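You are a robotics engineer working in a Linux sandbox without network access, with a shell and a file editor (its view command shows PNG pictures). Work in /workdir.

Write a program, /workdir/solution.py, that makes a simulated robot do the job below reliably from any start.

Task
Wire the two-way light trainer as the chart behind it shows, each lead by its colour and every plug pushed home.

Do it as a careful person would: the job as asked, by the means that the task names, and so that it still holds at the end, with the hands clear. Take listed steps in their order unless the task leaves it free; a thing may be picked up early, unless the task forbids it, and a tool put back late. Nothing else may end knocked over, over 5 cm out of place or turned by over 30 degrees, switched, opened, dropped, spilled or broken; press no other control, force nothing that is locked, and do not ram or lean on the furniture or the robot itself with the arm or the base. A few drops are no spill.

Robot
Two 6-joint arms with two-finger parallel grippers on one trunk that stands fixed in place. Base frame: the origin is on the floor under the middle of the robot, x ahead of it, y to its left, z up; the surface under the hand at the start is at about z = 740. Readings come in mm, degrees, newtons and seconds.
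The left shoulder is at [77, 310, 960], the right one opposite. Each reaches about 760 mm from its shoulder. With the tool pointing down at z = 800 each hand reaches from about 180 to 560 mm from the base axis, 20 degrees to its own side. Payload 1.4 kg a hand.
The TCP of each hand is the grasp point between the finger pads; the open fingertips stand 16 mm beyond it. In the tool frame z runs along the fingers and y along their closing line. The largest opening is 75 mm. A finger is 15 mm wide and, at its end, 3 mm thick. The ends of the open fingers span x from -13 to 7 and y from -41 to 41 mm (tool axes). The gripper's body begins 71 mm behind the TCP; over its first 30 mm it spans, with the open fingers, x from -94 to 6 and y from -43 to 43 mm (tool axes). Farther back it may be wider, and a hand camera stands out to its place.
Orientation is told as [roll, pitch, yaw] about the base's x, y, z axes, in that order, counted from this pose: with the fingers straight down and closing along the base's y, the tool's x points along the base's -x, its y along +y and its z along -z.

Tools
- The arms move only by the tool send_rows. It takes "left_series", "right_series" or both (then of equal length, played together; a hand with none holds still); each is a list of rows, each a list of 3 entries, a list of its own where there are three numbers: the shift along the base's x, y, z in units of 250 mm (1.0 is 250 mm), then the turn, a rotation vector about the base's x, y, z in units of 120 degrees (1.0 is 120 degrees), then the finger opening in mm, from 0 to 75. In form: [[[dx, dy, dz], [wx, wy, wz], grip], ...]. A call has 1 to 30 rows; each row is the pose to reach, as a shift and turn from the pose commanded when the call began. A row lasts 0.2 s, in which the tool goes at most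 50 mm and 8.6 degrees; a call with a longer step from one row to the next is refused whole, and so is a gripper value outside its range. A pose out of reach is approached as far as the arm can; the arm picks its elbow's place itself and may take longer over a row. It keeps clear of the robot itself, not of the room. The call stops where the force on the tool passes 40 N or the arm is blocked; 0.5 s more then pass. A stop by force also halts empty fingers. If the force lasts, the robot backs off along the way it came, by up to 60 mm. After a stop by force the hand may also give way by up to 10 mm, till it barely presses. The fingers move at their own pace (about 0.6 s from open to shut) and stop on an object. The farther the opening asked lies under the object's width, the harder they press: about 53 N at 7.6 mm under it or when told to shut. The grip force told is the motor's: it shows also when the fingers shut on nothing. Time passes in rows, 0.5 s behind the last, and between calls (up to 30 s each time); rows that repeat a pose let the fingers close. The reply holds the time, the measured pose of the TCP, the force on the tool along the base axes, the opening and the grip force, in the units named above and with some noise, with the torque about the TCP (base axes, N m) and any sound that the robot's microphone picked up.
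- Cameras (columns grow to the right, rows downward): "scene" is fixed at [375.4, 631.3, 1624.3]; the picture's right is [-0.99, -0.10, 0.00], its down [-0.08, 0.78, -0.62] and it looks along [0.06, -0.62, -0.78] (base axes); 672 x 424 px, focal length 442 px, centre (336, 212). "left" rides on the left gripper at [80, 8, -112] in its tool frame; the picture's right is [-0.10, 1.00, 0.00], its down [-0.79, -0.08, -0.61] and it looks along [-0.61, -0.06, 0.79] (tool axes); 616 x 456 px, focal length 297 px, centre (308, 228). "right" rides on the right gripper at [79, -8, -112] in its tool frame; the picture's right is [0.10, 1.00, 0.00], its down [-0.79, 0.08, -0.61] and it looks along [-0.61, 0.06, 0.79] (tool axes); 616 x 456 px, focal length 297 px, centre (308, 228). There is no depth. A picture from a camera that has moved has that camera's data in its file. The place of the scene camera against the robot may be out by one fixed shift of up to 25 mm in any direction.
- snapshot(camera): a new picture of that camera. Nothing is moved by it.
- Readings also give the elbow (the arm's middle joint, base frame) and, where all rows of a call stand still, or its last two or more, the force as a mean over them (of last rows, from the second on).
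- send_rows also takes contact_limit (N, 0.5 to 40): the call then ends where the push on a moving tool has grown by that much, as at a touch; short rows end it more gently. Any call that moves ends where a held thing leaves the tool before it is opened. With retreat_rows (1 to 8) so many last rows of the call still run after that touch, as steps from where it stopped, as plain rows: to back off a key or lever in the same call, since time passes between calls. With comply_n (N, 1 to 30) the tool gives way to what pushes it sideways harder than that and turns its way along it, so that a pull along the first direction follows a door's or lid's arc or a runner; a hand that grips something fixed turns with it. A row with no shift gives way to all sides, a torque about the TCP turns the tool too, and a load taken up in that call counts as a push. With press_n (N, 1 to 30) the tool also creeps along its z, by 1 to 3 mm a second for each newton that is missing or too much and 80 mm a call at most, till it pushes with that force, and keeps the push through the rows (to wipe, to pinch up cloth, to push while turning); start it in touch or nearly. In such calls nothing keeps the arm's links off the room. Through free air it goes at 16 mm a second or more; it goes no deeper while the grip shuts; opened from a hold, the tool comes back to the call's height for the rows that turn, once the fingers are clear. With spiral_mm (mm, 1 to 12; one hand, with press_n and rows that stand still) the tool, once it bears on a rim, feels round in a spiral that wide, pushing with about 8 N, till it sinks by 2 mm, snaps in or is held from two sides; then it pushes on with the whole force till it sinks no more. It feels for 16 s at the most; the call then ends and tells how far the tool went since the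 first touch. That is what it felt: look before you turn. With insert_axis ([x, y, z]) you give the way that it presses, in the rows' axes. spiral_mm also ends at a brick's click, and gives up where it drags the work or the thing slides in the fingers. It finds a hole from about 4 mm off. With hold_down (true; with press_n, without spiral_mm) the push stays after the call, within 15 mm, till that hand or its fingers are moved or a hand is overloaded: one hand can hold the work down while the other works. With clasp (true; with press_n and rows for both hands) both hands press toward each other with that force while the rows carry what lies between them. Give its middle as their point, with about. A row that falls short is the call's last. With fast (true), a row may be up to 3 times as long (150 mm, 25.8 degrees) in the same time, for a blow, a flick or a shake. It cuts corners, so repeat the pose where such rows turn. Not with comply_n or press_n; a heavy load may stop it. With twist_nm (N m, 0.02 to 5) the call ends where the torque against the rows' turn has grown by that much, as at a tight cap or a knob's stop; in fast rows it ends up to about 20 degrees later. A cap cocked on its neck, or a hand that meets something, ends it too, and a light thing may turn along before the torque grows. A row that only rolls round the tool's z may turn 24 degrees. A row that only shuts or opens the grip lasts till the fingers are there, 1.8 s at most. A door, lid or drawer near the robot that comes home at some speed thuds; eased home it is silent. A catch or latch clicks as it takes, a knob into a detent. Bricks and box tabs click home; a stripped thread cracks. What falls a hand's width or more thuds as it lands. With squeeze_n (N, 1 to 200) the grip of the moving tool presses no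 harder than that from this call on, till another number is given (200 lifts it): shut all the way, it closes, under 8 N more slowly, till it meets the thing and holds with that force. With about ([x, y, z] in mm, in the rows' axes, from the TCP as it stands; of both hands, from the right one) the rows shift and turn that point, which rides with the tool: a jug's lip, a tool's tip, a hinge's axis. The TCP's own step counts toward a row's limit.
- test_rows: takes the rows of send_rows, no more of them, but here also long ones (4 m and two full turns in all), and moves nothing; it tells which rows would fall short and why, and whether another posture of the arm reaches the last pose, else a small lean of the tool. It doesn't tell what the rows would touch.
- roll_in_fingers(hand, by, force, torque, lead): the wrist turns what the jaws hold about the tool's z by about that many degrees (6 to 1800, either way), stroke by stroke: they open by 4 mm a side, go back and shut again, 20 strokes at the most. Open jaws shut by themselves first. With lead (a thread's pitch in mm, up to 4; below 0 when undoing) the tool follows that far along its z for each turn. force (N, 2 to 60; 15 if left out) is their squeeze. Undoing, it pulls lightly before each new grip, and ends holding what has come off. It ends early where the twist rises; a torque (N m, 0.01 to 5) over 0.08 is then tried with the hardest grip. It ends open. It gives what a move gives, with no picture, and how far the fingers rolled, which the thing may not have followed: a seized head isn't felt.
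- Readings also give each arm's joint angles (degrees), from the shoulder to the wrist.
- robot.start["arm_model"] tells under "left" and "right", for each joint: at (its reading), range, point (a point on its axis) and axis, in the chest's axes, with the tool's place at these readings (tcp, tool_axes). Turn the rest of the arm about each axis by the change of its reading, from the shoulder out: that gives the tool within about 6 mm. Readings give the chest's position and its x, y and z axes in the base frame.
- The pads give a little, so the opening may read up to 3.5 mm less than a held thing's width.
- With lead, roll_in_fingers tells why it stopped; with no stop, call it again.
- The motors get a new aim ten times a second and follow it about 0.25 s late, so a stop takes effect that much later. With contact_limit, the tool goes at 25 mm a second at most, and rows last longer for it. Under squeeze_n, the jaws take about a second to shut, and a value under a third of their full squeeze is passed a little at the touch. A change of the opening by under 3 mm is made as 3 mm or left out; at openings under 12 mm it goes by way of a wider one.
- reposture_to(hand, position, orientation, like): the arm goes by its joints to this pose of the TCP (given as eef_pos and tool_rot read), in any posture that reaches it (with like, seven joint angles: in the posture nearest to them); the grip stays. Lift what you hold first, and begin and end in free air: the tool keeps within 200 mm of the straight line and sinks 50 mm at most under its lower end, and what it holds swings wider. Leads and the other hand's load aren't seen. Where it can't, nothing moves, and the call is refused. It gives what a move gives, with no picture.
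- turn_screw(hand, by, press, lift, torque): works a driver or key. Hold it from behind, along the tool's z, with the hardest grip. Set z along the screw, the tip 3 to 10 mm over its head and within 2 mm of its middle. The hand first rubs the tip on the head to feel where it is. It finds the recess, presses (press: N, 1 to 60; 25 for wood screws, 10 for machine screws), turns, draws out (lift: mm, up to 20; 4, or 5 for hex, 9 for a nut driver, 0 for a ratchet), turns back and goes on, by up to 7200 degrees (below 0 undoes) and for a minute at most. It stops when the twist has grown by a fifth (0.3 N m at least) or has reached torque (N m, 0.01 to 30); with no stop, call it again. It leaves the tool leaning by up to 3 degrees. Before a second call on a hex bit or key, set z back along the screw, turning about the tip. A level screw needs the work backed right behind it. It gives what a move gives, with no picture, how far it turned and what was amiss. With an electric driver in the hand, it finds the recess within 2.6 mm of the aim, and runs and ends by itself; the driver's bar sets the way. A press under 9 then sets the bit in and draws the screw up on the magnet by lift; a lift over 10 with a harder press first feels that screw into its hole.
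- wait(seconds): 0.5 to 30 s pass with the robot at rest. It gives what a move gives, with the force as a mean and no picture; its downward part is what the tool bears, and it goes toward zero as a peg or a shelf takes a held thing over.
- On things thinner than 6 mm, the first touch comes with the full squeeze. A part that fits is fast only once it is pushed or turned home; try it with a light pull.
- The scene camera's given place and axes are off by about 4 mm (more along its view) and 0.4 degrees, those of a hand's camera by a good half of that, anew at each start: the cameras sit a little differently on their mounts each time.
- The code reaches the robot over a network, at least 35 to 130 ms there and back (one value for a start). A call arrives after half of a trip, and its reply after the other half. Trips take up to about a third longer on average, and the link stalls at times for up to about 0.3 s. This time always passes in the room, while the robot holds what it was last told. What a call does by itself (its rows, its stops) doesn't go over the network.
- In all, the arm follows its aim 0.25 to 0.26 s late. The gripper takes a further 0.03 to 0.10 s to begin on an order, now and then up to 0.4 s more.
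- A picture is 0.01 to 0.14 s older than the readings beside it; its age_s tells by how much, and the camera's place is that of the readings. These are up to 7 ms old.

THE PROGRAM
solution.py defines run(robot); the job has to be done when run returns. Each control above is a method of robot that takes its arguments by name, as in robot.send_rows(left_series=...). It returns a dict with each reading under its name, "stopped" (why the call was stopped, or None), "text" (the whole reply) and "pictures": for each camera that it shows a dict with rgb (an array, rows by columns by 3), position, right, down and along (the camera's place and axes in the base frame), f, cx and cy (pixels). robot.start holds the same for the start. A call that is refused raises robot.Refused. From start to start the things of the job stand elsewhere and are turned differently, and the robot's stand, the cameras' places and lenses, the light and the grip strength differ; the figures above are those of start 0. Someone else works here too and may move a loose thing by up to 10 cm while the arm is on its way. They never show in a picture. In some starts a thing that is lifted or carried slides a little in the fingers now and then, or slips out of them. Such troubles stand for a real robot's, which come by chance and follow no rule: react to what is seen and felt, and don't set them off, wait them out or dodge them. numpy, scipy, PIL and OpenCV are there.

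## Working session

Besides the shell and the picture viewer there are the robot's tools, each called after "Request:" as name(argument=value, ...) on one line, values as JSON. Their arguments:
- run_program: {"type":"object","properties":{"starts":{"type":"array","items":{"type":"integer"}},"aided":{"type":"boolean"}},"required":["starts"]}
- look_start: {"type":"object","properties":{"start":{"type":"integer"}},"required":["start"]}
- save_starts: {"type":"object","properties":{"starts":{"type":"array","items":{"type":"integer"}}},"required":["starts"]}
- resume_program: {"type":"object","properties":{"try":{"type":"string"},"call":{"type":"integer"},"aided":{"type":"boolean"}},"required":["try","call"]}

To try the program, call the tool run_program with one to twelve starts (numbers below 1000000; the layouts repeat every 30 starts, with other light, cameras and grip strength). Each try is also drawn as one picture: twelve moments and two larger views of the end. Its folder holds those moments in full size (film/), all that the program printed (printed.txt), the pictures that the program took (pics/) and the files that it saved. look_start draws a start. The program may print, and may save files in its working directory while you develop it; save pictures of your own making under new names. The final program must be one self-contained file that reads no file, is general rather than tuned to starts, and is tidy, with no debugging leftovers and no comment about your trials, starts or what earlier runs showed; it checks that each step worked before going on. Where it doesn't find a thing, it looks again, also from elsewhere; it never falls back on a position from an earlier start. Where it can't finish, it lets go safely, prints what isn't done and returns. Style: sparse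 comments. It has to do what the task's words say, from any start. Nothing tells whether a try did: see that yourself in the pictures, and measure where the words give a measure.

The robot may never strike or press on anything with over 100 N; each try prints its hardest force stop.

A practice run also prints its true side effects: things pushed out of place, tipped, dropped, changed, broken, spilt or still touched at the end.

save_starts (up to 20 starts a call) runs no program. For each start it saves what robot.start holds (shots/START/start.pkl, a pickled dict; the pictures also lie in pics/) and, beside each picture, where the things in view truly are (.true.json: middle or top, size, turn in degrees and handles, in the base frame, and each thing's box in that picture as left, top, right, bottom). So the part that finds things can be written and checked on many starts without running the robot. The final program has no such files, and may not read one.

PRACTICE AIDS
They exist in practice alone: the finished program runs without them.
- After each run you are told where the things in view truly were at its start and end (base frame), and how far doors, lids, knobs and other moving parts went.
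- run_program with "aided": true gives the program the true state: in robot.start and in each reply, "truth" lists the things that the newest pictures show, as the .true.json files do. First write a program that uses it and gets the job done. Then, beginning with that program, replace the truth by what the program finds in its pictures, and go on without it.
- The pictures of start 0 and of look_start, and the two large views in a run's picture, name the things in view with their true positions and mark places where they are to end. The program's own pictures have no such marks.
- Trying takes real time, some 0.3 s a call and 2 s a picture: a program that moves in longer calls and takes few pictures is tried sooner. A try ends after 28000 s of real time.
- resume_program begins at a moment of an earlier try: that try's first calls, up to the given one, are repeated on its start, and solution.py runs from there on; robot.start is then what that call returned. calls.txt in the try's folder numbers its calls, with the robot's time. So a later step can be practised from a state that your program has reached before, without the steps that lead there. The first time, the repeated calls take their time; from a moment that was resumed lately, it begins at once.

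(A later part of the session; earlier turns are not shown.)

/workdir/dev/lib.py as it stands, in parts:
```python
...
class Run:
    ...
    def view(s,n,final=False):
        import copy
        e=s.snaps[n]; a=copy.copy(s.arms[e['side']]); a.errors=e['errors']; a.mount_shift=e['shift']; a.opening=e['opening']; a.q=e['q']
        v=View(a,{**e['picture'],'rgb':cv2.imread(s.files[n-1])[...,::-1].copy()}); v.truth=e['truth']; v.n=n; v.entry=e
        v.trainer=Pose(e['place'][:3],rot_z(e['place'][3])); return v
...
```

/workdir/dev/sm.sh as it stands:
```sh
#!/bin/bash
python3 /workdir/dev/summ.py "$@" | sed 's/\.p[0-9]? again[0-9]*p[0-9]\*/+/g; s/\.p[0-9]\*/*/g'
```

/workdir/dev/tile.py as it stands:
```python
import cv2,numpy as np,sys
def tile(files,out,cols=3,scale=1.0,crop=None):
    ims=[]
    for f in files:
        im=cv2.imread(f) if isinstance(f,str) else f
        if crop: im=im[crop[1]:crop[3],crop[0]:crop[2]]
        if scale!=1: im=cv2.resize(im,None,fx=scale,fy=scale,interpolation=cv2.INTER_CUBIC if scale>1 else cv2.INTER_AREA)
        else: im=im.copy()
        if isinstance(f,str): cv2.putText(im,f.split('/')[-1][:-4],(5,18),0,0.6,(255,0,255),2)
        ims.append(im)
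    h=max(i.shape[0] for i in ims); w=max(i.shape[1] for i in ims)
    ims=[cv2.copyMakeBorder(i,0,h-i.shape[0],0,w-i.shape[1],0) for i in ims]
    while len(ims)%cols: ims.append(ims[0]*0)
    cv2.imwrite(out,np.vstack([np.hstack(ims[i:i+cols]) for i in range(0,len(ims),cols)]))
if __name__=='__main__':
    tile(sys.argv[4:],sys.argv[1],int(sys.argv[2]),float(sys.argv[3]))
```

Request:
run_program(starts=[300,301,302,303,304,305,306,307,308,309,310,311])

```text
start 300: the program ran to its end; ended at 1137 s after 674 calls; force stops 1, the hardest at 40 N; side effects: none; picture: runs/042_start300/film.png
truly, at the start (base frame, mm): brown patch lead middle [591.0, 377.0, 743.0]; brown plug middle [645.0, 285.0, 746.0], turned -162.0 degrees; brown plug middle [601.0, 272.0, 746.0], turned -162.0 degrees; black patch lead middle [707.0, -410.0, 743.0]; black plug middle [631.0, -336.0, 746.0], turned 33.0 degrees; black plug middle [670.0, -311.0, 746.0], turned 33.0 degrees; grey patch lead middle [441.0, 335.0, 743.0]; grey plug middle [451.0, 230.0, 746.0], turned 173.0 degrees; grey plug middle [405.0, 235.0, 746.0], turned 173.0 degrees; orange patch lead middle [432.0, -529.0, 743.0]; orange plug middle [429.0, -424.0, 746.0], turned -11.0 degrees; orange plug middle [474.0, -432.0, 746.0], turned -11.0 degrees; blue patch lead middle [347.0, -427.0, 742.0]; blue plug middle [360.0, -273.0, 746.0], turned -13.0 degrees; blue plug middle [404.0, -283.0, 746.0], turned -13.0 degrees; green patch lead middle [366.0, 242.0, 742.0]
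truly, at the end (base frame, mm): brown patch lead middle [363.0, 56.0, 762.0]; brown plug middle [463.0, 83.0, 780.0], turned -90.0 degrees; brown plug middle [463.0, 29.0, 780.0], turned -90.0 degrees; black patch lead middle [391.0, -92.0, 762.0]; black plug middle [463.0, -7.0, 780.0], turned -103.0 degrees; black plug middle [463.0, -97.0, 780.0], turned 7.0 degrees; grey patch lead middle [373.0, -89.0, 762.0]; grey plug middle [463.0, -133.0, 780.0], turned -90.0 degrees; grey plug middle [463.0, -43.0, 780.0], turned -90.0 degrees; orange patch lead middle [366.0, -200.0, 766.0]; orange plug middle [463.0, -223.0, 780.0], turned 101.0 degrees; orange plug middle [463.0, -169.0, 780.0], turned -90.0 degrees; blue patch lead middle [357.0, -72.0, 755.0]; blue plug middle [463.0, 119.0, 780.0], turned -90.0 degrees; blue plug middle [463.0, -259.0, 780.0], turned -90.0 degrees; green patch lead middle [355.0, -70.0, 755.0]
All plugs are home.

start 301: the program ran to its end; ended at 1127 s after 714 calls; force stops 0; side effects: none; picture: runs/042_start301/film.png
truly, at the start (base frame, mm): brown patch lead middle [626.0, 291.0, 743.0]; black patch lead middle [624.0, -629.0, 743.0]; black plug middle [563.0, -542.0, 746.0], turned 22.0 degrees; black plug middle [605.0, -525.0, 746.0], turned 22.0 degrees; grey patch lead middle [554.0, 257.0, 743.0]; grey plug middle [533.0, 153.0, 746.0], turned 156.0 degrees; grey plug middle [491.0, 172.0, 746.0], turned 156.0 degrees; orange patch lead middle [537.0, -571.0, 743.0]; orange plug middle [501.0, -476.0, 746.0], turned 16.0 degrees; orange plug middle [545.0, -463.0, 746.0], turned 16.0 degrees; blue patch lead middle [458.0, -474.0, 742.0]; blue plug middle [398.0, -331.0, 746.0],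 turned 14.0 degrees; blue plug middle [442.0, -320.0, 746.0], turned 14.0 degrees; green patch lead middle [419.0, 51.0, 742.0]; green plug middle [418.0, -119.0, 746.0], turned 172.0 degrees; green plug middle [373.0, -112.0, 746.0], turned 172.0 degrees
truly, at the end (base frame, mm): brown patch lead middle [413.0, -44.0, 762.0]; brown plug middle [513.0, -17.0, 780.0], turned -91.0 degrees; brown plug middle [513.0, -71.0, 780.0], turned -90.0 degrees; black patch lead middle [414.0, -152.0, 766.0]; black plug middle [513.0, -197.0, 780.0], turned 129.0 degrees; black plug middle [513.0, -107.0, 780.0], turned 90.0 degrees; grey patch lead middle [423.0, -194.0, 765.0]; grey plug middle [512.0, -233.0, 780.0], turned -90.0 degrees; grey plug middle [513.0, -143.0, 780.0], turned -90.0 degrees; orange patch lead middle [417.0, -297.0, 765.0]; orange plug middle [513.0, -323.0, 780.0], turned -90.0 degrees; orange plug middle [513.0, -269.0, 780.0], turned -30.0 degrees; blue patch lead middle [403.0, -170.0, 761.0]; blue plug middle [513.0, 19.0, 780.0], turned -90.0 degrees; blue plug middle [513.0, -359.0, 780.0], turned -90.0 degrees; green patch lead middle [405.0, -175.0, 761.0]
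All plugs are home.

start 302: the program ran to its end; ended at 2063 s after 1239 calls; force stops 1, the hardest at 51 N; side effects: none; picture: runs/042_start302/film.png
truly, at the start (base frame, mm): brown patch lead middle [714.0, 418.0, 743.0]; brown plug middle [721.0, 313.0, 746.0], turned 171.0 degrees; brown plug middle [676.0, 320.0, 746.0], turned 171.0 degrees; black patch lead middle [665.0, -444.0, 743.0]; black plug middle [659.0, -338.0, 746.0], turned -9.0 degrees; black plug middle [704.0, -346.0, 746.0], turned -9.0 degrees; grey patch lead middle [457.0, 354.0, 743.0]; grey plug middle [499.0, 257.0, 746.0], turned -169.0 degrees; grey plug middle [454.0, 248.0, 746.0], turned -169.0 degrees; orange patch lead middle [536.0, -492.0, 743.0]; orange plug middle [489.0, -397.0, 746.0], turned 14.0 degrees; orange plug middle [533.0, -386.0, 746.0], turned 14.0 degrees; blue patch lead middle [425.0, -364.0, 742.0]; blue plug middle [369.0, -220.0, 746.0], turned 13.0 degrees; blue plug middle [414.0, -210.0, 746.0], turned 13.0 degrees; green patch lead middle [364.0, 319.0, 742.0]
truly, at the end (base frame, mm): brown patch lead middle [411.0, 103.0, 760.0]; brown plug middle [509.0, 133.0, 780.0], turned -90.0 degrees; brown plug middle [513.0, 79.0, 780.0], turned -90.0 degrees; black patch lead middle [414.0, -2.0, 761.0]; black plug middle [513.0, 43.0, 780.0], turned -90.0 degrees; black plug middle [513.0, -47.0, 780.0], turned -90.0 degrees; grey patch lead middle [413.0, -39.0, 763.0]; grey plug middle [513.0, 7.0, 780.0], turned -90.0 degrees; grey plug middle [513.0, -83.0, 780.0], turned -90.0 degrees; orange patch lead middle [415.0, -149.0, 767.0]; orange plug middle [513.0, -173.0, 780.0], turned -134.0 degrees; orange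 plug middle [513.0, -119.0, 780.0], turned -90.0 degrees; blue patch lead middle [404.0, -22.0, 757.0]; blue plug middle [510.0, 169.0, 780.0], turned -90.0 degrees; blue plug middle [513.0, -209.0, 780.0], turned -90.0 degrees; green patch lead middle [473.0, -4.0, 763.0]
Not done: blue to socket 2, brown to socket 3

start 303: the program ran to its end; ended at 919 s after 568 calls; force stops 0; side effects: none; picture: runs/042_start303/film.png
truly, at the start (base frame, mm): brown patch lead middle [625.0, 293.0, 743.0]; brown plug middle [676.0, 200.0, 746.0], turned -164.0 degrees; brown plug middle [631.0, 188.0, 746.0], turned -164.0 degrees; black patch lead middle [577.0, -521.0, 743.0]; black plug middle [573.0, -416.0, 746.0], turned -11.0 degrees; black plug middle [618.0, -424.0, 746.0], turned -11.0 degrees; grey patch lead middle [530.0, 287.0, 744.0]; grey plug middle [558.0, 183.0, 746.0], turned -178.0 degrees; grey plug middle [514.0, 184.0, 746.0], turned -177.0 degrees; orange patch lead middle [497.0, -568.0, 743.0]; orange plug middle [483.0, -464.0, 746.0], turned -4.0 degrees; orange plug middle [529.0, -467.0, 746.0], turned -4.0 degrees; blue patch lead middle [376.0, -380.0, 742.0]; blue plug middle [368.0, -225.0, 746.0], turned -5.0 degrees; blue plug middle [414.0, -229.0, 746.0], turned -5.0 degrees; green patch lead middle [461.0, 247.0, 743.0]
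truly, at the end (base frame, mm): brown patch lead middle [413.0, 6.0, 762.0]; brown plug middle [513.0, 33.0, 780.0], turned -90.0 degrees; brown plug middle [513.0, -21.0, 780.0], turned -90.0 degrees; black patch lead middle [412.0, -104.0, 766.0]; black plug middle [513.0, -57.0, 780.0], turned -90.0 degrees; black plug middle [513.0, -147.0, 780.0], turned -90.0 degrees; grey patch lead middle [421.0, -132.0, 764.0]; grey plug middle [513.0, -183.0, 780.0], turned -90.0 degrees; grey plug middle [513.0, -93.0, 780.0], turned -64.0 degrees; orange patch lead middle [416.0, -250.0, 767.0]; orange plug middle [513.0, -273.0, 780.0], turned -10.0 degrees; orange plug middle [513.0, -219.0, 780.0], turned -90.0 degrees; blue patch lead middle [407.0, -121.0, 755.0]; blue plug middle [513.0, 69.0, 780.0], turned -90.0 degrees; blue plug middle [513.0, -309.0, 780.0], turned -90.0 degrees; green patch lead middle [406.0, -119.0, 755.0]
All plugs are home.

start 304: the program ran to its end; ended at 1149 s after 690 calls; force stops 0; side effects: none; picture: runs/042_start304/film.png
truly, at the start (base frame, mm): brown patch lead middle [520.0, 260.0, 743.0]; brown plug middle [575.0, 171.0, 746.0], turned -159.0 degrees; brown plug middle [533.0, 155.0, 746.0], turned -167.0 degrees; black patch lead middle [628.0, -616.0, 743.0]; black plug middle [601.0, -513.0, 746.0], turned 2.0 degrees; black plug middle [647.0, -512.0, 746.0], turned 2.0 degrees; grey patch lead middle [465.0, 185.0, 744.0]; grey plug middle [452.0, 79.0, 746.0], turned 158.0 degrees; grey plug middle [407.0, 96.0, 746.0], turned 162.0 degrees; orange patch lead middle [456.0, -632.0, 743.0]; orange plug middle [409.0, -538.0, 746.0], turned 14.0 degrees; orange plug middle [454.0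, -527.0, 746.0], turned 14.0 degrees; blue patch lead middle [321.0, -440.0, 742.0]; blue plug middle [376.0, -295.0, 746.0], turned -29.0 degrees; blue plug middle [416.0, -318.0, 746.0], turned -29.0 degrees; green patch lead middle [413.0, 131.0, 742.0]
truly, at the end (base frame, mm): brown patch lead middle [362.0, -46.0, 762.0]; brown plug middle [463.0, -17.0, 780.0], turned -90.0 degrees; brown plug middle [463.0, -71.0, 780.0], turned -90.0 degrees; black patch lead middle [362.0, -152.0, 770.0]; black plug middle [463.0, -107.0, 780.0], turned -90.0 degrees; black plug middle [463.0, -197.0, 780.0], turned -90.0 degrees; grey patch lead middle [368.0, -197.0, 769.0]; grey plug middle [463.0, -233.0, 780.0], turned 138.0 degrees; grey plug middle [463.0, -143.0, 780.0], turned -90.0 degrees; orange patch lead middle [365.0, -300.0, 768.0]; orange plug middle [463.0, -323.0, 780.0], turned 11.0 degrees; orange plug middle [463.0, -269.0, 780.0], turned -90.0 degrees; blue patch lead middle [358.0, -173.0, 757.0]; blue plug middle [463.0, 19.0, 780.0], turned -90.0 degrees; blue plug middle [463.0, -359.0, 780.0], turned -90.0 degrees; green patch lead middle [357.0, -170.0, 757.0]
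All plugs are home.

start 305: the program ran to its end; ended at 1056 s after 654 calls; force stops 0; side effects: none; picture: runs/042_start305/film.png
truly, at the start (base frame, mm): brown patch lead middle [484.0, 402.0, 743.0]; brown plug middle [560.0, 328.0, 746.0], turned -147.0 degrees; brown plug middle [521.0, 303.0, 746.0], turned -147.0 degrees; black patch lead middle [569.0, -442.0, 743.0]; black plug middle [519.0, -348.0, 746.0], turned 15.0 degrees; black plug middle [564.0, -336.0, 746.0], turned 15.0 degrees; grey patch lead middle [384.0, 319.0, 744.0]; grey plug middle [404.0, 215.0, 746.0], turned 178.0 degrees; grey plug middle [358.0, 218.0, 746.0], turned 178.0 degrees; orange patch lead middle [495.0, -449.0, 743.0]; orange plug middle [427.0, -368.0, 746.0], turned 27.0 degrees; orange plug middle [468.0, -347.0, 746.0], turned 27.0 degrees; blue patch lead middle [355.0, -350.0, 742.0]; blue plug middle [384.0, -198.0, 746.0], turned -19.0 degrees; blue plug middle [428.0, -213.0, 746.0], turned -19.0 degrees; green patch lead middle [403.0, 314.0, 742.0]
truly, at the end (base frame, mm): brown patch lead middle [363.0, 106.0, 761.0]; brown plug middle [463.0, 133.0, 780.0], turned -90.0 degrees; brown plug middle [463.0, 79.0, 780.0], turned -90.0 degrees; black patch lead middle [363.0, -2.0, 764.0]; black plug middle [463.0, 43.0, 780.0], turned -90.0 degrees; black plug middle [463.0, -47.0, 780.0], turned -90.0 degrees; grey patch lead middle [363.0, -38.0, 763.0]; grey plug middle [463.0, 7.0, 780.0], turned -90.0 degrees; grey plug middle [463.0, -83.0, 780.0], turned -90.0 degrees; orange patch lead middle [366.0, -150.0, 766.0]; orange plug middle [463.0, -173.0, 780.0], turned -170.0 degrees; orange plug middle [463.0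, -119.0, 780.0], turned -90.0 degrees; blue patch lead middle [363.0, -25.0, 750.0]; blue plug middle [463.0, 169.0, 780.0], turned -90.0 degrees; blue plug middle [463.0, -209.0, 780.0], turned -91.0 degrees; green patch lead middle [357.0, -21.0, 753.0]
All plugs are home.

start 306: the program ran to its end; ended at 2217 s after 1368 calls; force stops 0; side effects: none; picture: runs/042_start306/film.png
truly, at the start (base frame, mm): brown patch lead middle [586.0, 376.0, 743.0]; brown plug middle [602.0, 272.0, 746.0], turned 176.0 degrees; brown plug middle [556.0, 275.0, 746.0], turned 176.0 degrees; black patch lead middle [674.0, -492.0, 743.0]; black plug middle [621.0, -400.0, 746.0], turned 17.0 degrees; black plug middle [665.0, -387.0, 746.0], turned 17.0 degrees; grey patch lead middle [397.0, 302.0, 744.0]; grey plug middle [471.0, 222.0, 747.0], turned -149.0 degrees; grey plug middle [428.0, 203.0, 746.0], turned -149.0 degrees; orange patch lead middle [435.0, -395.0, 743.0]; orange plug middle [413.0, -292.0, 746.0], turned 0.0 degrees; orange plug middle [459.0, -292.0, 746.0], turned 0.0 degrees; blue patch lead middle [383.0, -283.0, 742.0]; blue plug middle [396.0, -131.0, 746.0], turned -10.0 degrees; blue plug middle [442.0, -139.0, 746.0], turned -10.0 degrees; green patch lead middle [428.0, 226.0, 742.0]
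truly, at the end (base frame, mm): brown patch lead middle [363.0, 56.0, 761.0]; brown plug middle [463.0, 83.0, 780.0], turned -90.0 degrees; brown plug middle [463.0, 29.0, 780.0], turned -90.0 degrees; black patch lead middle [370.0, -70.0, 776.0]; black plug middle [463.0, -97.0, 780.0], turned -90.0 degrees; black plug middle [463.0, -7.0, 780.0], turned 67.0 degrees; grey patch lead middle [368.0, -77.0, 762.0]; grey plug middle [463.0, -133.0, 780.0], turned -90.0 degrees; grey plug middle [463.0, -43.0, 780.0], turned 90.0 degrees; orange patch lead middle [374.0, -226.0, 767.0]; orange plug middle [463.0, -169.0, 780.0], turned 112.0 degrees; orange plug middle [463.0, -223.0, 780.0], turned 90.0 degrees; blue patch lead middle [390.0, -68.0, 765.0]; blue plug middle [463.0, 119.0, 780.0], turned 90.0 degrees; blue plug middle [463.0, -259.0, 780.0], turned -90.0 degrees; green patch lead middle [364.0, -70.0, 754.0]
All plugs are home.

start 307: the program ran to its end; ended at 1020 s after 645 calls; force stops 0; side effects: none; picture: runs/042_start307/film.png
truly, at the start (base frame, mm): brown patch lead middle [639.0, 460.0, 743.0]; brown plug middle [640.0, 355.0, 746.0], turned 168.0 degrees; brown plug middle [595.0, 364.0, 746.0], turned 168.0 degrees; black patch lead middle [537.0, -435.0, 743.0]; black plug middle [500.0, -336.0, 746.0], turned 8.0 degrees; black plug middle [545.0, -329.0, 746.0], turned 8.0 degrees; grey patch lead middle [446.0, 441.0, 743.0]; grey plug middle [481.0, 341.0, 746.0], turned -173.0 degrees; grey plug middle [436.0, 336.0, 746.0], turned -173.0 degrees; orange patch lead middle [373.0, -404.0, 743.0]; orange plug middle [372.0, -298.0, 746.0], turned -12.0 degrees; orange plug middle [417.0,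 -309.0, 746.0], turned -11.0 degrees; blue patch lead middle [368.0, -364.0, 743.0]; blue plug middle [388.0, -210.0, 746.0], turned -15.0 degrees; blue plug middle [433.0, -223.0, 746.0], turned -16.0 degrees; green patch lead middle [392.0, 398.0, 742.0]
truly, at the end (base frame, mm): brown patch lead middle [362.0, 156.0, 763.0]; brown plug middle [463.0, 129.0, 780.0], turned -90.0 degrees; black patch lead middle [363.0, 49.0, 764.0]; black plug middle [463.0, 93.0, 780.0], turned -90.0 degrees; black plug middle [463.0, 3.0, 780.0], turned -90.0 degrees; grey patch lead middle [365.0, 17.0, 759.0]; grey plug middle [463.0, 57.0, 780.0], turned -90.0 degrees; grey plug middle [463.0, -33.0, 780.0], turned -90.0 degrees; orange patch lead middle [376.0, -57.0, 768.0]; orange plug middle [463.0, -69.0, 780.0], turned -90.0 degrees; orange plug middle [463.0, -123.0, 780.0], turned -90.0 degrees; blue patch lead middle [358.0, 30.0, 758.0]; blue plug middle [463.0, -159.0, 780.0], turned -90.0 degrees; green patch lead middle [392.0, 24.0, 770.0]; green plug middle [463.0, 255.0, 780.0], turned -90.0 degrees; green plug middle [462.0, -195.0, 780.0], turned -90.0 degrees
All plugs are home.

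start 308: the program ran to its end; ended at 991 s after 630 calls; force stops 0; side effects: none; picture: runs/042_start308/film.png
truly, at the start (base frame, mm): brown patch lead middle [598.0, 356.0, 743.0]; brown plug middle [563.0, 256.0, 746.0], turned 148.0 degrees; brown plug middle [524.0, 280.0, 746.0], turned 148.0 degrees; black patch lead middle [660.0, -461.0, 743.0]; black plug middle [641.0, -357.0, 746.0], turned -3.0 degrees; black plug middle [687.0, -359.0, 746.0], turned -3.0 degrees; grey patch lead middle [358.0, 274.0, 744.0]; grey plug middle [413.0, 186.0, 746.0], turned -165.0 degrees; grey plug middle [368.0, 166.0, 746.0], turned -160.0 degrees; orange patch lead middle [375.0, -406.0, 743.0]; orange plug middle [415.0, -309.0, 746.0], turned -35.0 degrees; orange plug middle [453.0, -335.0, 746.0], turned -35.0 degrees; blue patch lead middle [425.0, -266.0, 745.0]; blue plug middle [377.0, -126.0, 746.0], turned 20.0 degrees; blue plug middle [421.0, -110.0, 746.0], turned 20.0 degrees; green patch lead middle [407.0, 268.0, 742.0]
truly, at the end (base frame, mm): brown patch lead middle [363.0, 56.0, 762.0]; brown plug middle [463.0, 83.0, 780.0], turned -90.0 degrees; brown plug middle [463.0, 29.0, 780.0], turned -90.0 degrees; black patch lead middle [367.0, -47.0, 771.0]; black plug middle [463.0, -97.0, 780.0], turned -90.0 degrees; black plug middle [463.0, -7.0, 780.0], turned -175.0 degrees; grey patch lead middle [365.0, -83.0, 767.0]; grey plug middle [463.0, -133.0, 780.0], turned -90.0 degrees; grey plug middle [463.0, -43.0, 780.0], turned 90.0 degrees; orange patch lead middle [365.0, -182.0, 767.0]; orange plug middle [463.0, -223.0, 780.0], turned -90.0 degrees; orange plug middle [463.0, -169.0, 780.0],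 turned 90.0 degrees; blue patch lead middle [384.0, -72.0, 768.0]; blue plug middle [463.0, -259.0, 780.0], turned -90.0 degrees; blue plug middle [463.0, 119.0, 780.0], turned -89.0 degrees; green patch lead middle [360.0, -65.0, 757.0]
All plugs are home.

start 309: the program ran to its end; ended at 1504 s after 951 calls; force stops 0; side effects: none; picture: runs/042_start309/film.png
truly, at the start (base frame, mm): brown patch lead middle [573.0, 340.0, 744.0]; brown plug middle [607.0, 234.0, 746.0], turned -171.0 degrees; brown plug middle [569.0, 243.0, 746.0], turned -166.0 degrees; black patch lead middle [543.0, -560.0, 743.0]; black plug middle [583.0, -462.0, 746.0], turned -35.0 degrees; black plug middle [620.0, -488.0, 746.0], turned -35.0 degrees; grey patch lead middle [518.0, 332.0, 744.0]; grey plug middle [517.0, 232.0, 746.0], turned 166.0 degrees; grey plug middle [479.0, 230.0, 746.0], turned 170.0 degrees; orange patch lead middle [452.0, -582.0, 743.0]; orange plug middle [415.0, -484.0, 746.0], turned 8.0 degrees; orange plug middle [461.0, -477.0, 746.0], turned 8.0 degrees; blue patch lead middle [443.0, -334.0, 742.0]; blue plug middle [408.0, -190.0, 746.0], turned 18.0 degrees; blue plug middle [452.0, -176.0, 746.0], turned 18.0 degrees; green patch lead middle [397.0, 237.0, 742.0]
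truly, at the end (base frame, mm): brown patch lead middle [366.0, 18.0, 768.0]; brown plug middle [463.0, -21.0, 780.0], turned -90.0 degrees; brown plug middle [463.0, 33.0, 780.0], turned 87.0 degrees; black patch lead middle [385.0, -72.0, 764.0]; black plug middle [463.0, -57.0, 780.0], turned -90.0 degrees; black plug middle [463.0, -147.0, 780.0], turned -90.0 degrees; grey patch lead middle [362.0, -138.0, 765.0]; grey plug middle [463.0, -93.0, 780.0], turned -90.0 degrees; grey plug middle [463.0, -183.0, 780.0], turned -90.0 degrees; orange patch lead middle [365.0, -249.0, 770.0]; orange plug middle [463.0, -273.0, 780.0], turned -41.0 degrees; orange plug middle [463.0, -219.0, 780.0], turned -90.0 degrees; blue patch lead middle [364.0, -124.0, 758.0]; blue plug middle [463.0, 69.0, 780.0], turned -90.0 degrees; blue plug middle [463.0, -309.0, 780.0], turned -90.0 degrees; green patch lead middle [373.0, -109.0, 754.0]
All plugs are home.

start 310: the program ran to its end; ended at 974 s after 612 calls; force stops 0; side effects: none; picture: runs/042_start310/film.png
truly, at the start (base frame, mm): brown patch lead middle [529.0, 379.0, 743.0]; black patch lead middle [608.0, -481.0, 743.0]; black plug middle [549.0, -394.0, 746.0], turned 21.0 degrees; black plug middle [592.0, -377.0, 746.0], turned 21.0 degrees; grey patch lead middle [371.0, 333.0, 744.0]; grey plug middle [453.0, 261.0, 746.0], turned -142.0 degrees; grey plug middle [416.0, 242.0, 746.0], turned -142.0 degrees; orange patch lead middle [449.0, -454.0, 743.0]; orange plug middle [434.0, -349.0, 746.0], turned -4.0 degrees; orange plug middle [480.0, -353.0, 746.0], turned -4.0 degrees; blue patch lead middle [294.0, -343.0, 738.0]; blue plug middle [356.0, -202.0, 746.0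], turned -32.0 degrees; blue plug middle [395.0, -226.0, 746.0], turned -32.0 degrees; green patch lead middle [341.0, 261.0, 743.0]; green plug middle [428.0, 115.0, 746.0], turned -157.0 degrees; green plug middle [386.0, 97.0, 746.0], turned -159.0 degrees
truly, at the end (base frame, mm): brown patch lead middle [365.0, 109.0, 768.0]; brown plug middle [463.0, 79.0, 780.0], turned -90.0 degrees; brown plug middle [463.0, 133.0, 780.0], turned -150.0 degrees; black patch lead middle [368.0, 1.0, 770.0]; black plug middle [463.0, -47.0, 780.0], turned -90.0 degrees; black plug middle [463.0, 43.0, 780.0], turned 18.0 degrees; grey patch lead middle [368.0, -40.0, 769.0]; grey plug middle [463.0, -83.0, 780.0], turned 153.0 degrees; grey plug middle [463.0, 7.0, 780.0], turned -90.0 degrees; orange patch lead middle [366.0, -148.0, 767.0]; orange plug middle [463.0, -173.0, 780.0], turned 82.0 degrees; orange plug middle [463.0, -119.0, 780.0], turned -90.0 degrees; blue patch lead middle [367.0, -25.0, 755.0]; blue plug middle [463.0, 169.0, 780.0], turned -90.0 degrees; blue plug middle [463.0, -209.0, 780.0], turned -90.0 degrees; green patch lead middle [384.0, -23.0, 759.0]
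All plugs are home.

start 311: the program ran to its end; ended at 982 s after 620 calls; force stops 0; side effects: none; picture: runs/042_start311/film.png
truly, at the start (base frame, mm): brown patch lead middle [666.0, 328.0, 743.0]; black patch lead middle [647.0, -479.0, 743.0]; black plug middle [647.0, -373.0, 746.0], turned -13.0 degrees; black plug middle [692.0, -383.0, 746.0], turned -13.0 degrees; grey patch lead middle [433.0, 354.0, 743.0]; grey plug middle [510.0, 281.0, 746.0], turned -146.0 degrees; grey plug middle [472.0, 256.0, 746.0], turned -146.0 degrees; orange patch lead middle [439.0, -465.0, 744.0]; orange plug middle [420.0, -362.0, 746.0], turned -1.0 degrees; orange plug middle [465.0, -363.0, 746.0], turned -3.0 degrees; blue patch lead middle [465.0, -366.0, 742.0]; blue plug middle [436.0, -214.0, 746.0], turned 3.0 degrees; blue plug middle [482.0, -212.0, 746.0], turned 3.0 degrees; green patch lead middle [350.0, 215.0, 740.0]; green plug middle [428.0, 64.0, 746.0], turned -160.0 degrees; green plug middle [384.0, 48.0, 746.0], turned -160.0 degrees
truly, at the end (base frame, mm): brown patch lead middle [412.0, 56.0, 763.0]; brown plug middle [513.0, 83.0, 780.0], turned -90.0 degrees; brown plug middle [513.0, 29.0, 780.0], turned -90.0 degrees; black patch lead middle [417.0, -52.0, 758.0]; black plug middle [513.0, -7.0, 780.0], turned -90.0 degrees; black plug middle [513.0, -97.0, 780.0], turned -90.0 degrees; grey patch lead middle [413.0, -89.0, 763.0]; grey plug middle [513.0, -43.0, 780.0], turned -90.0 degrees; grey plug middle [513.0, -133.0, 780.0], turned -90.0 degrees; orange patch lead middle [420.0, -179.0, 767.0]; orange plug middle [513.0, -223.0, 780.0], turned -90.0 degrees; orange plug middle [513.0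, -169.0, 780.0], turned 122.0 degrees; blue patch lead middle [408.0, -85.0, 758.0]; blue plug middle [513.0, 119.0, 780.0], turned -89.0 degrees; blue plug middle [513.0, -259.0, 780.0], turned -91.0 degrees; green patch lead middle [408.0, -68.0, 755.0]
All plugs are home.
```

```bash
cd /workdir/dev && ./sm.sh 042 && grep -l BUG ../runs/042*/dbg.txt; cat lg.sh; grep -n "^==\|SETBACK\|gap\b" ../runs/042_start302/dbg.txt | grep -v touch | cut -c1-110 | head -120
```

```text
start300:  |grn 63s0l* |blu 132s10r* 189s1r.p3?p1* |gry 253s5l* 331s7r* |grn 383s11lR 424s11r* |bla 480s6rtR 548s6r!NOTTHERE 570s6r* 649s4r* |bro 699s3l* 783s2l* |ora 824s8r+ 922s9r+ g11=0.9 again4p3? again11p3? again7p3? END 1137.0 [] 
start301:  |grn 63s0l* |blu 117s10r* |grn 176s11r.p3? again11p3? |ora 250s9r+ 348s8r* |blu 392t again10* 498s1r* |bla 541s4rR 601s6r* 668s4r* |gry 712s5l* 793s7r* |bro 849s3l..+ 970s2r..+ g11=4.9 again11p2* END 1127.4 [] 
start302:  |grn 57s0l* |blu 110s10r* |grn 160s11r* |blu 218s1l!STAND 238s1lR!STRAY 276s1lR!STRAY 313s1l.p3? again1p3? |bla 398s4r* 481s6l* |gry 538s7l+ 642s5l!STAND 658s5r..........R!NOPIN 793s5l+ |bro 867s3l* 949s2l.....* |ora 1052s8r* 1126s9r* g1=2.9 g2=2.6 again1p3? again2p3? again9p3? g1=2.8 g2=1.9 again1R again2p3? |blu 1361s1l.p3? again1p3? g1=2.2 g2=2.3 again1p3? again2R |bro 1512s2l.p3? again2p3? g1=3.0 g2=1.8 again1R again2p3? |blu 1660s1l.p3? again1p3? g1=2.4 g2=2.3 again1p3? again2R |bro 1806s2l...p3? again2p3? g1=3.5 g2=3.5 again1R again2p2* |blu 1970s1l.p3? again1p3? g1=2.2 g2=4.0 END 2062.9 [1, 2] 
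start303:  |blu 55s10r..* |grn 138s0l+ |blu 219s1r* |gry 272s7l* 345s5r+ |grn 428s11r+ |bla 507s6r* 588s4l* |bro 638s3l* 716s2l* |ora 762s8r+ 854s9r* END 918.9 [] 
start304:  |blu 66s10r* |grn 123s0l* |blu 183s1r+ |grn 273s11lR 309s11r* |bla 367s4r.+ 509s6r* |gry 553tT 611s5r+ 718s7rtT 738s7r+ |bro 811s3l* 898s2r+ |ora 985s8r+ 1090s9r* END 1148.8 [] 
start305:  |grn 59s0l* |blu 107s10r* 167s1lR 212s1l* |gry 256s7l* 336s5l* |grn 378s11l* |bla 435s6r* 519s4r+ |bro 603s3l* 673s2l* |ora 719s8r* 792s9r* g8=1.3 g9=1.2 again8p3? again9p3? again11p3? g11=0.9 again11p3? again11p3? END 1056.1 [] 
start306:  |grn 63s0l* |blu 132s10r* |gry 184s7l.p3? again7p3? 308s5r* |grn 357s11l.p3? again11!the plug was not gripped 440s11rtT 477s11r* |ora 523s8rR!CAUGHT 574s9r..........R!NOPIN 728s9r* 798s8rR 828s8rR!UNCLEAN 857s8rR!UNCLEAN 886s8rR!UNCLEAN 914s8rR!UNCLEAN 942s8rR!UNCLEAN |blu 970 again10* 1051s1r..+ |bla 1157s6r* 1259s4rR!STRAY 1299s4l* |bro 1353s3l* 1441s2r.......* g5=1.1 g7=1.5 again5p3? again6p3? again7p2* |ora 1678t!NOTTHERE 1719t!EMPTY 1770t!NOTTHERE 1809tT!CAUGHT 1862s8rR 1900s8r!NOTTHERE 1908 again9* 1976s8r!NOTTHERE 1984s8rt!NOTTHERE 2017s8r!NOTTHERE 2025s8rtT 2050s8rR!UNCLEAN 2085s8r+ again11p3? END 2217.0 [] 
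start307:  |grn 63s0l* |blu 126s10r* |gry 177s7l* 251s5lt!FAT 270s5l* |grn 316s11l* |ora 369s8r* 444s9l+ |blu 526s1lR!HELD 559s1lR!HELD 585s1ltT!CAUGHT 612s1l..+ |bla 701s6r* 775s4l* |bro 829s3l* 916s2l* g0=1.2 again0p3? END 1019.8 [] 
start308:  |gry 61s7l* 126s5r* |blu 180s10r* |grn 232s0l+ 313s11r* |ora 368s9r+ 462s8r* |blu 509s1ltT 534s1r* |bla 592t!EMPTY 648s6r* 748s4rR!STRAY 776s4rR!UNCLEAN 805s4r* |bro 849s3l* 925s2l* END 991.0 [] 
start309:  |blu 58s1r* 125s10r+ |grn 196s11r* 252s0lR!STRAY 300s0l+ |bla 369s4r* 443s6r!NOTTHERE 466s6rtT!CAUGHT 495s6rR!CAUGHT 526s6rtT 568s6l.p3?R!NOTIN 639s6r+ |gry 711s5l* 810s7rR!STRAY 842s7r+ |bro 910s3l!NOTTHERE 926s3l!STAND 952s3l!NOTTHERE 970s3l!NOTTHERE 989s3lt 1019s3l..........R!NOPIN 1185s3r+ 1295s2r+ |ora 1376s8r* 1447s9r* END 1503.7 [] 
start310:  |grn 60s0l* |blu 123s10r* 178s1l* |gry 233s5l* 314s7l* |grn 373s11l* |bla 422s6r+ 545s4r!NOTTHERE 561s4lR!STRAY 598s4lR!STRAY 623s4r* |bro 674s3l* 743s2l* |ora 793s8r+ 883s9r+ END 974.0 [] 
start311:  |grn 63s0l* |blu 119s10r* |grn 171s11r* |ora 226s9r+ 320s8r* |blu 365s1rtT!CAUGHT 388s1r+ |bla 471s4r.* 553s6rt!NOTTHERE 582s6rtT 605s6r* |gry 652s7l* 725s5l.* |bro 781s3l+ 894s2l+ END 982.4 [] 
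#!/bin/bash
# lg.sh run from to [extra-exclude]
awk -v a=$2 -v b=$3 '/^== /{t=($2=="again")?$NF:$3} t+0>=a && t+0<=b' /workdir/runs/*$1/dbg.txt | grep -v "sight\|     true$\|shift\|${4:-zzzz}" | sed 's#turn/tilt/roll/skew##; s/\.0\b//g; s/, /,/g' | cut -c1-150
60:== green 56.7 []
86:== blue 110.0 [0]
110:== green 160.3 [0, 10]
129:== blue 218.5 [0, 10, 11]
135:  SETBACK the fingers stand on something
136:== blue 237.5 [0, 10, 11]
147:  SETBACK another cord is between the fingers
148:== blue 275.9 [0, 10, 11]
159:  SETBACK another cord is between the fingers
160:== blue 312.8 [0, 10, 11]
179:== again 1 left 0.0 46.0 0 12.6 30 373.4
186:== black 397.8 [0, 1, 10, 11]
209:== black 480.6 [0, 1, 4, 10, 11]
230:== grey 537.8 [0, 1, 4, 6, 10, 11]
250:== again 7 left 0.0 46.0 0 11.2 30 621.7
257:== grey 642.5 [0, 1, 4, 6, 7, 10, 11]
264:  SETBACK the fingers stand on something
265:== grey 657.7 [0, 1, 4, 6, 7, 10, 11]
314:  SETBACK the pin does not find the socket
315:== grey 792.6 [0, 1, 4, 6, 7, 10, 11]
334:== again 5 left 0.0 46.0 0 10.7 30 843.0
342:== brown 867.2 [0, 1, 4, 5, 6, 7, 10, 11]
365:== brown 949.2 [0, 1, 3, 4, 5, 6, 7, 10, 11]
404:== orange 1052.2 [0, 1, 2, 3, 4, 5, 6, 7, 10, 11]
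427:== orange 1126.3 [0, 1, 2, 3, 4, 5, 6, 7, 8, 10, 11]
447:  gap 0 0.2
448:  gap 1 2.9
449:  gap 2 2.6
451:  gap 3 -0.1
452:  gap 4 -0.2
453:  gap 5 -0.1
455:  gap 8 -0.0
456:  gap 6 0.1
457:  gap 7 -0.2
459:  gap 9 0.7
460:  gap 10 0.2
461:  gap 11 0.1
462:== again 1 right 3.0 46.0 12 11.4 30 1188.6
469:== again 2 left 0.0 46.0 0 11.7 30 1216.1
476:== again 9 right 0.0 46.0 0 13.6 30 1248.5
484:  gap 0 0.1
485:  gap 1 2.8
486:  gap 2 1.9
488:  gap 3 -0.0
489:  gap 4 -0.0
490:  gap 5 -0.0
492:  gap 8 0.2
493:  gap 6 0.2
494:  gap 7 -0.2
496:  gap 9 -0.1
497:  gap 10 0.2
498:  gap 11 0.2
499:== again 1 left 0.0 26.0 0 11.5 25.1 1295.7
506:== again 2 right 0.0 46.0 0 12.4 30 1328.9
513:== blue 1360.7 [0, 2, 3, 4, 5, 6, 7, 8, 9, 10, 11]
532:== again 1 left 0.0 46.0 0 12.6 30 1412.3
540:  gap 0 0.2
541:  gap 1 2.2
542:  gap 2 2.3
544:  gap 3 -0.1
545:  gap 4 -0.0
546:  gap 5 -0.0
548:  gap 8 -0.0
549:  gap 6 -0.0
550:  gap 7 -0.2
552:  gap 9 -0.0
553:  gap 10 0.3
554:  gap 11 0.1
555:== again 1 right 3.0 46.0 12 12.1 30 1449.9
562:== again 2 left 0.0 26.0 0 12.0 25.9 1476.7
570:== brown 1511.6 [0, 1, 3, 4, 5, 6, 7, 8, 9, 10, 11]
589:== again 2 left 0.0 46.0 0 9.2 30 1556.2
597:  gap 0 -0.0
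598:  gap 1 3.0
599:  gap 2 1.8
601:  gap 3 0.1
602:  gap 4 -0.0
603:  gap 5 -0.0
605:  gap 8 0.2
606:  gap 6 -0.0
607:  gap 7 -0.2
609:  gap 9 -0.2
610:  gap 10 0.1
611:  gap 11 -0.0
612:== again 1 left 0.0 26.0 0 11.3 25.1 1593.5
620:== again 2 right 0.0 46.0 0 12.5 30 1628.1
627:== blue 1659.9 [0, 2, 3, 4, 5, 6, 7, 8, 9, 10, 11]
646:== again 1 left 0.0 46.0 0 12.6 30 1710.8
654:  gap 0 0.2
655:  gap 1 2.4
656:  gap 2 2.3
658:  gap 3 -0.0
659:  gap 4 -0.1
660:  gap 5 -0.0
662:  gap 8 0.1
663:  gap 6 -0.0
664:  gap 7 -0.2
666:  gap 9 -0.0
667:  gap 10 0.2
668:  gap 11 0.1
669:== again 1 right 3.0 46.0 12 11.9 30 1748.3
676:== again 2 left 0.0 26.0 0 12.0 25.9 1774.7
682:== brown 1806.4 [0, 1, 3, 4, 5, 6, 7, 8, 9, 10, 11]
707:== again 2 left 0.0 46.0 0 9.7 30 1869.5
715:  gap 0 0.1
716:  gap 1 3.5
717:  gap 2 3.5
719:  gap 3 0.1
720:  gap 4 -0.1
721:  gap 5 -0.1
723:  gap 8 0.1
724:  gap 6 -0.0
725:  gap 7 -0.3
727:  gap 9 -0.0
728:  gap 10 0.2
729:  gap 11 0.1
730:== again 1 left 0.0 26.0 0 10.8 25.1 1906.8
737:== again 2 right 0.0 46.0 0 10.8 30 1940.5
746:== blue 1970.2 [0, 2, 3, 4, 5, 6, 7, 8, 9, 10, 11]
765:== again 1 left 0.0 46.0 0 12.4 30 2022.4
```

View /workdir/runs/042_start302/film.png

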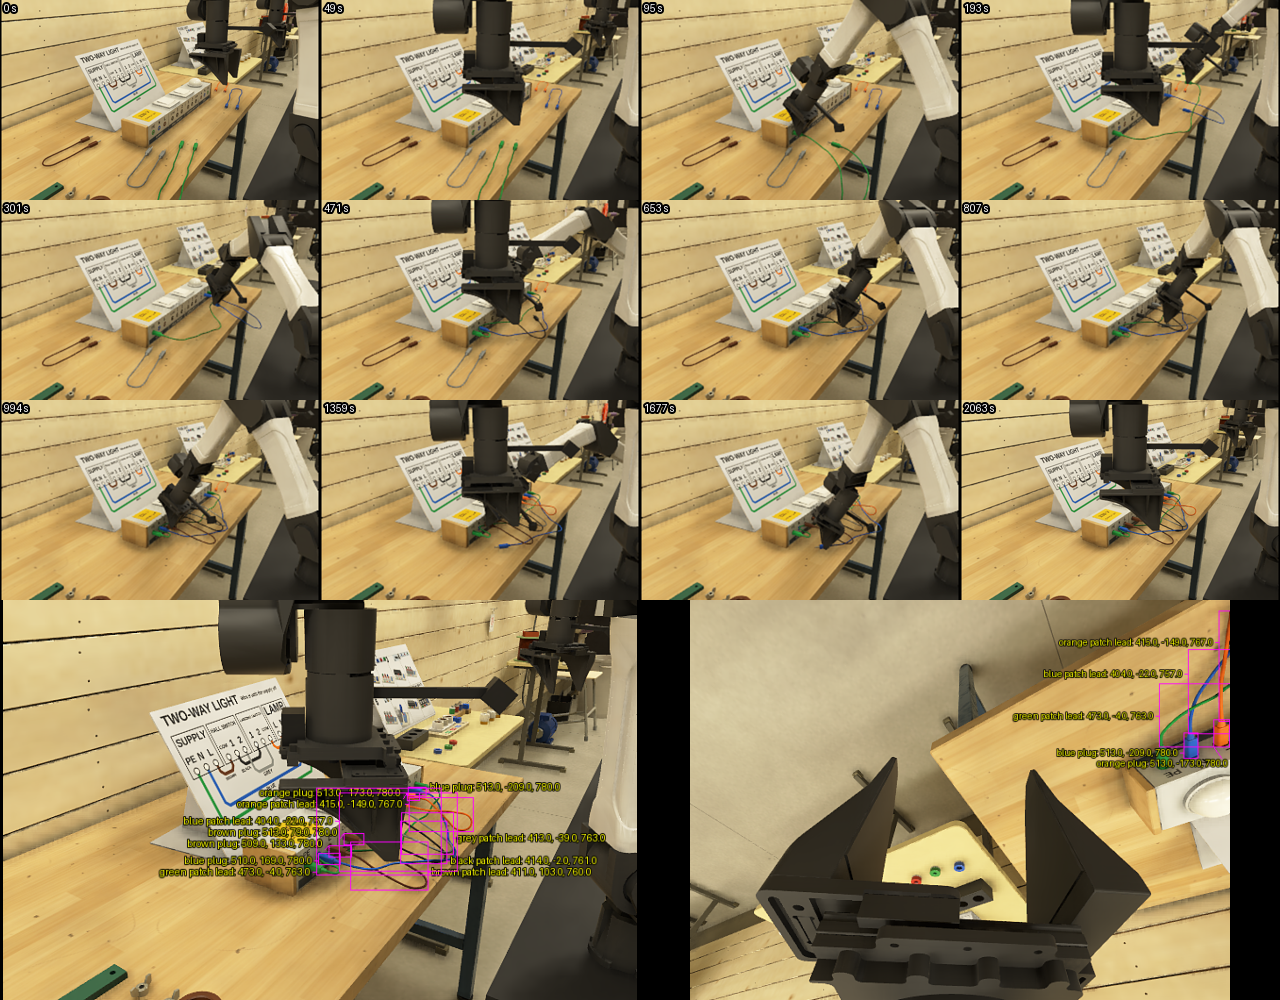

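```bash
cd /workdir/dev && cat t_sock.py; ./lg.sh 042_start302 218 398 | head -60; python3 t_sock.py 042_start302 1 300 1460 12
```

```text
# t_sock.py run socket t0 t1 [max] : zoom on a socket in all views between the times
from lib import *
name,s,a,b=sys.argv[1],int(sys.argv[2]),float(sys.argv[3]),float(sys.argv[4])
r=Run(name); ims=[]
for n,e in r.snaps.items():
    if a<e['clock']<b:
        v=r.view(n); cam=v.camera.seen_from(v.trainer)
        if 'sight' in e and e['sight'][2]>30: cam=cam.at(Pose(*e['sight'][:2]))
        p=np.array([-20,SOCKET_Y[s],0.]); u,w=cam.project(p); d=norm(p-cam.pose.p)
        if not(60<u<556 and 40<w<420) or d>260: continue
        im,c=zoomed(v,cam,p,half=80,z=2); im=im[::-1,::-1].copy()
        cv2.putText(im,f"{n} {e['by']} {e['clock']:.0f}",(3,15),0,0.55,(255,0,255),2); ims.append(im)
tile(ims[:int(sys.argv[5]) if len(sys.argv)>5 else 12],'t.png',4,1.0)
== blue 218.5 [0,10,11]
  scan 31 blue 0.55/0.02@[-121,-147,-4]
 plan blue 1 left 0.4 0.4 1.600000023841858 [-121.3,-147.3] -4.4  0 34 0 0 True
  scan 32 blue 0.79/0.01@[-112,-152,-6]
    crept 2 [0.9,-0.9,0.4]
  touch [2.6,-2.9,7] gap 6.9 F [-2,1,4.8]
  SETBACK the fingers stand on something
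== blue 237.5 [0,10,11]
  scan 33 blue 0.71/0.06@[-120,-152,-10]
 plan blue 1 left 16.6 16.6 0 [-120.3,-151.9] -10.2  0 34 -8 10 True
  scan 34 blue 0.77/0.00@[-112,-156,-11]
    crept 2 [0.5,-1.2,2]
  touch [0.2,-1.2,3.9] gap 3.9 F [-1.6,1.6,5.6]
  grip 11
  lifted 35 11 stray [16,0]
  setback with plug: another cord is between the fingers
  rest 4.1 [-80,-126,-40]
    crept 2 [-0,0.6,-1.1]
  SETBACK another cord is between the fingers
== blue 275.9 [0,10,11]
  scan 36 blue 0.70/0.02@[-83,-120,-24]
 plan blue 1 left 0.4 0.4 0 [-83,-120.2] -23.9  0 34 0 0 True
  scan 37 blue 0.78/0.00@[-76,-123,-24]
    crept 2 [1.3,-0.7,2.4]
  touch [-1.3,-0.9,3.3] gap 3.2 F [-2,2.7,6.7]
  grip 11
  lifted 38 11 stray [16,0]
  setback with plug: another cord is between the fingers
  rest 4.6 [-116,-144,-40]
    crept 2 [-0.8,1,-2.3]
  SETBACK another cord is between the fingers
== blue 312.8 [0,10,11]
  scan 39 blue 0.71/0.04@[-114,-129,-29]
 plan blue 1 left 0.4 0.4 0 [-114.4,-128.8] -29.5  0 34 0 0 True
  scan 40 blue 0.77/0.00@[-108,-133,-30]
    crept 2 [-0.2,0.2,0.3]
  touch [-4.3,1.6,3.8] gap 3.6 F [-2.9,4,7.4]
  grip 11
  lifted 41 11 stray [20,0]
   hold [-4.9,-1.9,-0.2] 100
   hold [-0.4,0.1,-0.9] 94
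  seen [-16.8,-4.1,4] []
    crept 2 [1.3,-0.5,0.6]
   met (0,0.8) [8.7,0,-0.2] F [-2.9,-0.4,-2.3]
   tried [18.7,1.7,1.1] F [-9.6,0.5,0.7]
   push 17 [22.2,2.3,2.1] F [-16.8,1.5,-0.4] 0.3 False
   push 22 [23.7,2.9,3] F [-20.4,0.4,0.1] 0.5 False
   push 26.3 [24.9,3.6,3.3] F [-24.3,0.8,1.9] 0.5 False
   eased [18,-1.2,-0.3] F [-0,-0,-0.6]
== again 1 left 0 46 0 12.6 30 373.4
    crept 2 [1,-1.6,0.5]
   push 17 [16.9,4.8,3.2] F [-17.8,0.7,3.9] 0.3 False
   push 22 [18.1,5.7,3.7] F [-24.4,2.3,6.5] 0.5 False
   push 27 [19.3,6.3,4.7] F [-30.1,2.3,8.4] 0.5 False
   eased [12.7,1.6,0.2] F [-2.3,-0.2,1]
== black 397.8 [0,1,10,11]
  scan 47 black 0.58/0.00@[136,-327,78] 0.40/0.00@[181,-334,80]
 plan black 4 right 9.3 9.3 0 [136.1,-326.6] 77.9  0 34 -8 -20 True
  scan 48 black 0.57/0.00@[138,-329,78]
    crept 2 [1.3,0.3,1.4]
```

View /workdir/dev/t.png

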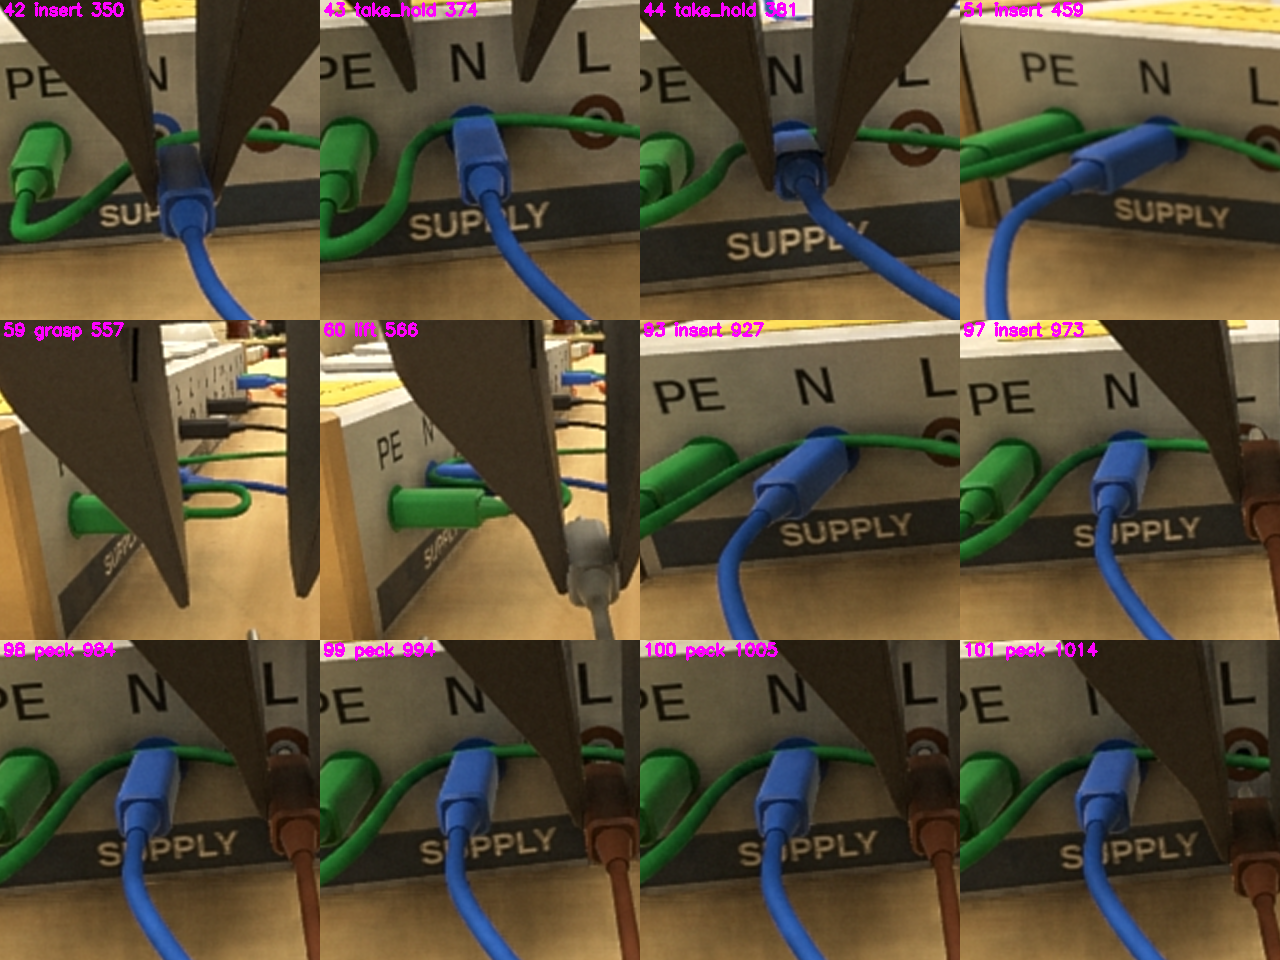

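```bash
cd /workdir/dev && cat lib.py | head -70; python3 - <<'E'
from lib import *
r=Run('042_start302')
ims=[]
for n in (31,32,33,34,35,36,37,38,39,40,41,42):
    v=r.view(n); im=v.rgb[60:340,148:468][::-1,::-1].copy()
    cv2.putText(im,f"{n} {r.snaps[n]['by']}",(3,15),0,0.55,(255,0,255),2); ims.append(im)
tile(ims,'t.png',4,1.0)
E
```

```text
import json,sys,os,glob
PARTS=[p for p in sorted(os.listdir('/workdir/dev')) if p[0]=='p' and p[1].isdigit() and p.endswith('.py')]
for _p in PARTS: exec(compile(open('/workdir/dev/'+_p).read(),'/workdir/dev/'+_p,'exec'))
np.set_printoptions(precision=1,suppress=True,linewidth=170)
def dbg(*a): pass
class Run:
    def __init__(s,name):
        s.dir=glob.glob(f'/workdir/runs/*{name}')[-1]
        s.log,s.start=pickle.load(open(s.dir+'/log.pkl','rb'))
        s.snaps={e['n']:e for t,e in s.log if t=='snap'}
        s.files=sorted((f for f in glob.glob(s.dir+'/pics/*.png') if not f.split('/')[-1].startswith('000') and 'scene' not in f),key=lambda f:int(f.split('/')[-1].split('_')[0]))
        s.arms={x:Arm(s.start,x) for x in SIDES}
    def view(s,n,final=False):
        import copy
        e=s.snaps[n]; a=copy.copy(s.arms[e['side']]); a.errors=e['errors']; a.mount_shift=e['shift']; a.opening=e['opening']; a.q=e['q']
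        v=View(a,{**e['picture'],'rgb':cv2.imread(s.files[n-1])[...,::-1].copy()}); v.truth=e['truth']; v.n=n; v.entry=e
        v.trainer=Pose(e['place'][:3],rot_z(e['place'][3])); return v
    def sheet(s,ns,cols=3,scale=0.8,out='/workdir/dev/t.png'):
        ims=[]
        for n in ns:
            im=cv2.imread(s.files[n-1])[::-1,::-1].copy(); cv2.putText(im,str(n),(5,22),0,0.8,(255,0,255),2); ims.append(im)
        tile(ims,out,cols,scale)
def zoomed(v,cam,centre,half=60,z=5):
    u,w=cam.project(np.array(centre,float))
    M=np.array([[z,0,(half-u)*z],[0,z,(half-w)*z]])
    im=cv2.warpAffine(np.ascontiguousarray(v.rgb[...,::-1]),M,(2*half*z,2*half*z),flags=cv2.INTER_CUBIC)
    return im,Camera(cam.pose,cam.f*z,cam.centre*z+M[:,2])
def outline(im,cam,solids,pose,col):
    for s in solids: cv2.polylines(im,[cv2.convexHull((cam.project(pose(s))*16).astype(np.int32))],True,col,1,cv2.LINE_AA,4)
from tile import tile
```

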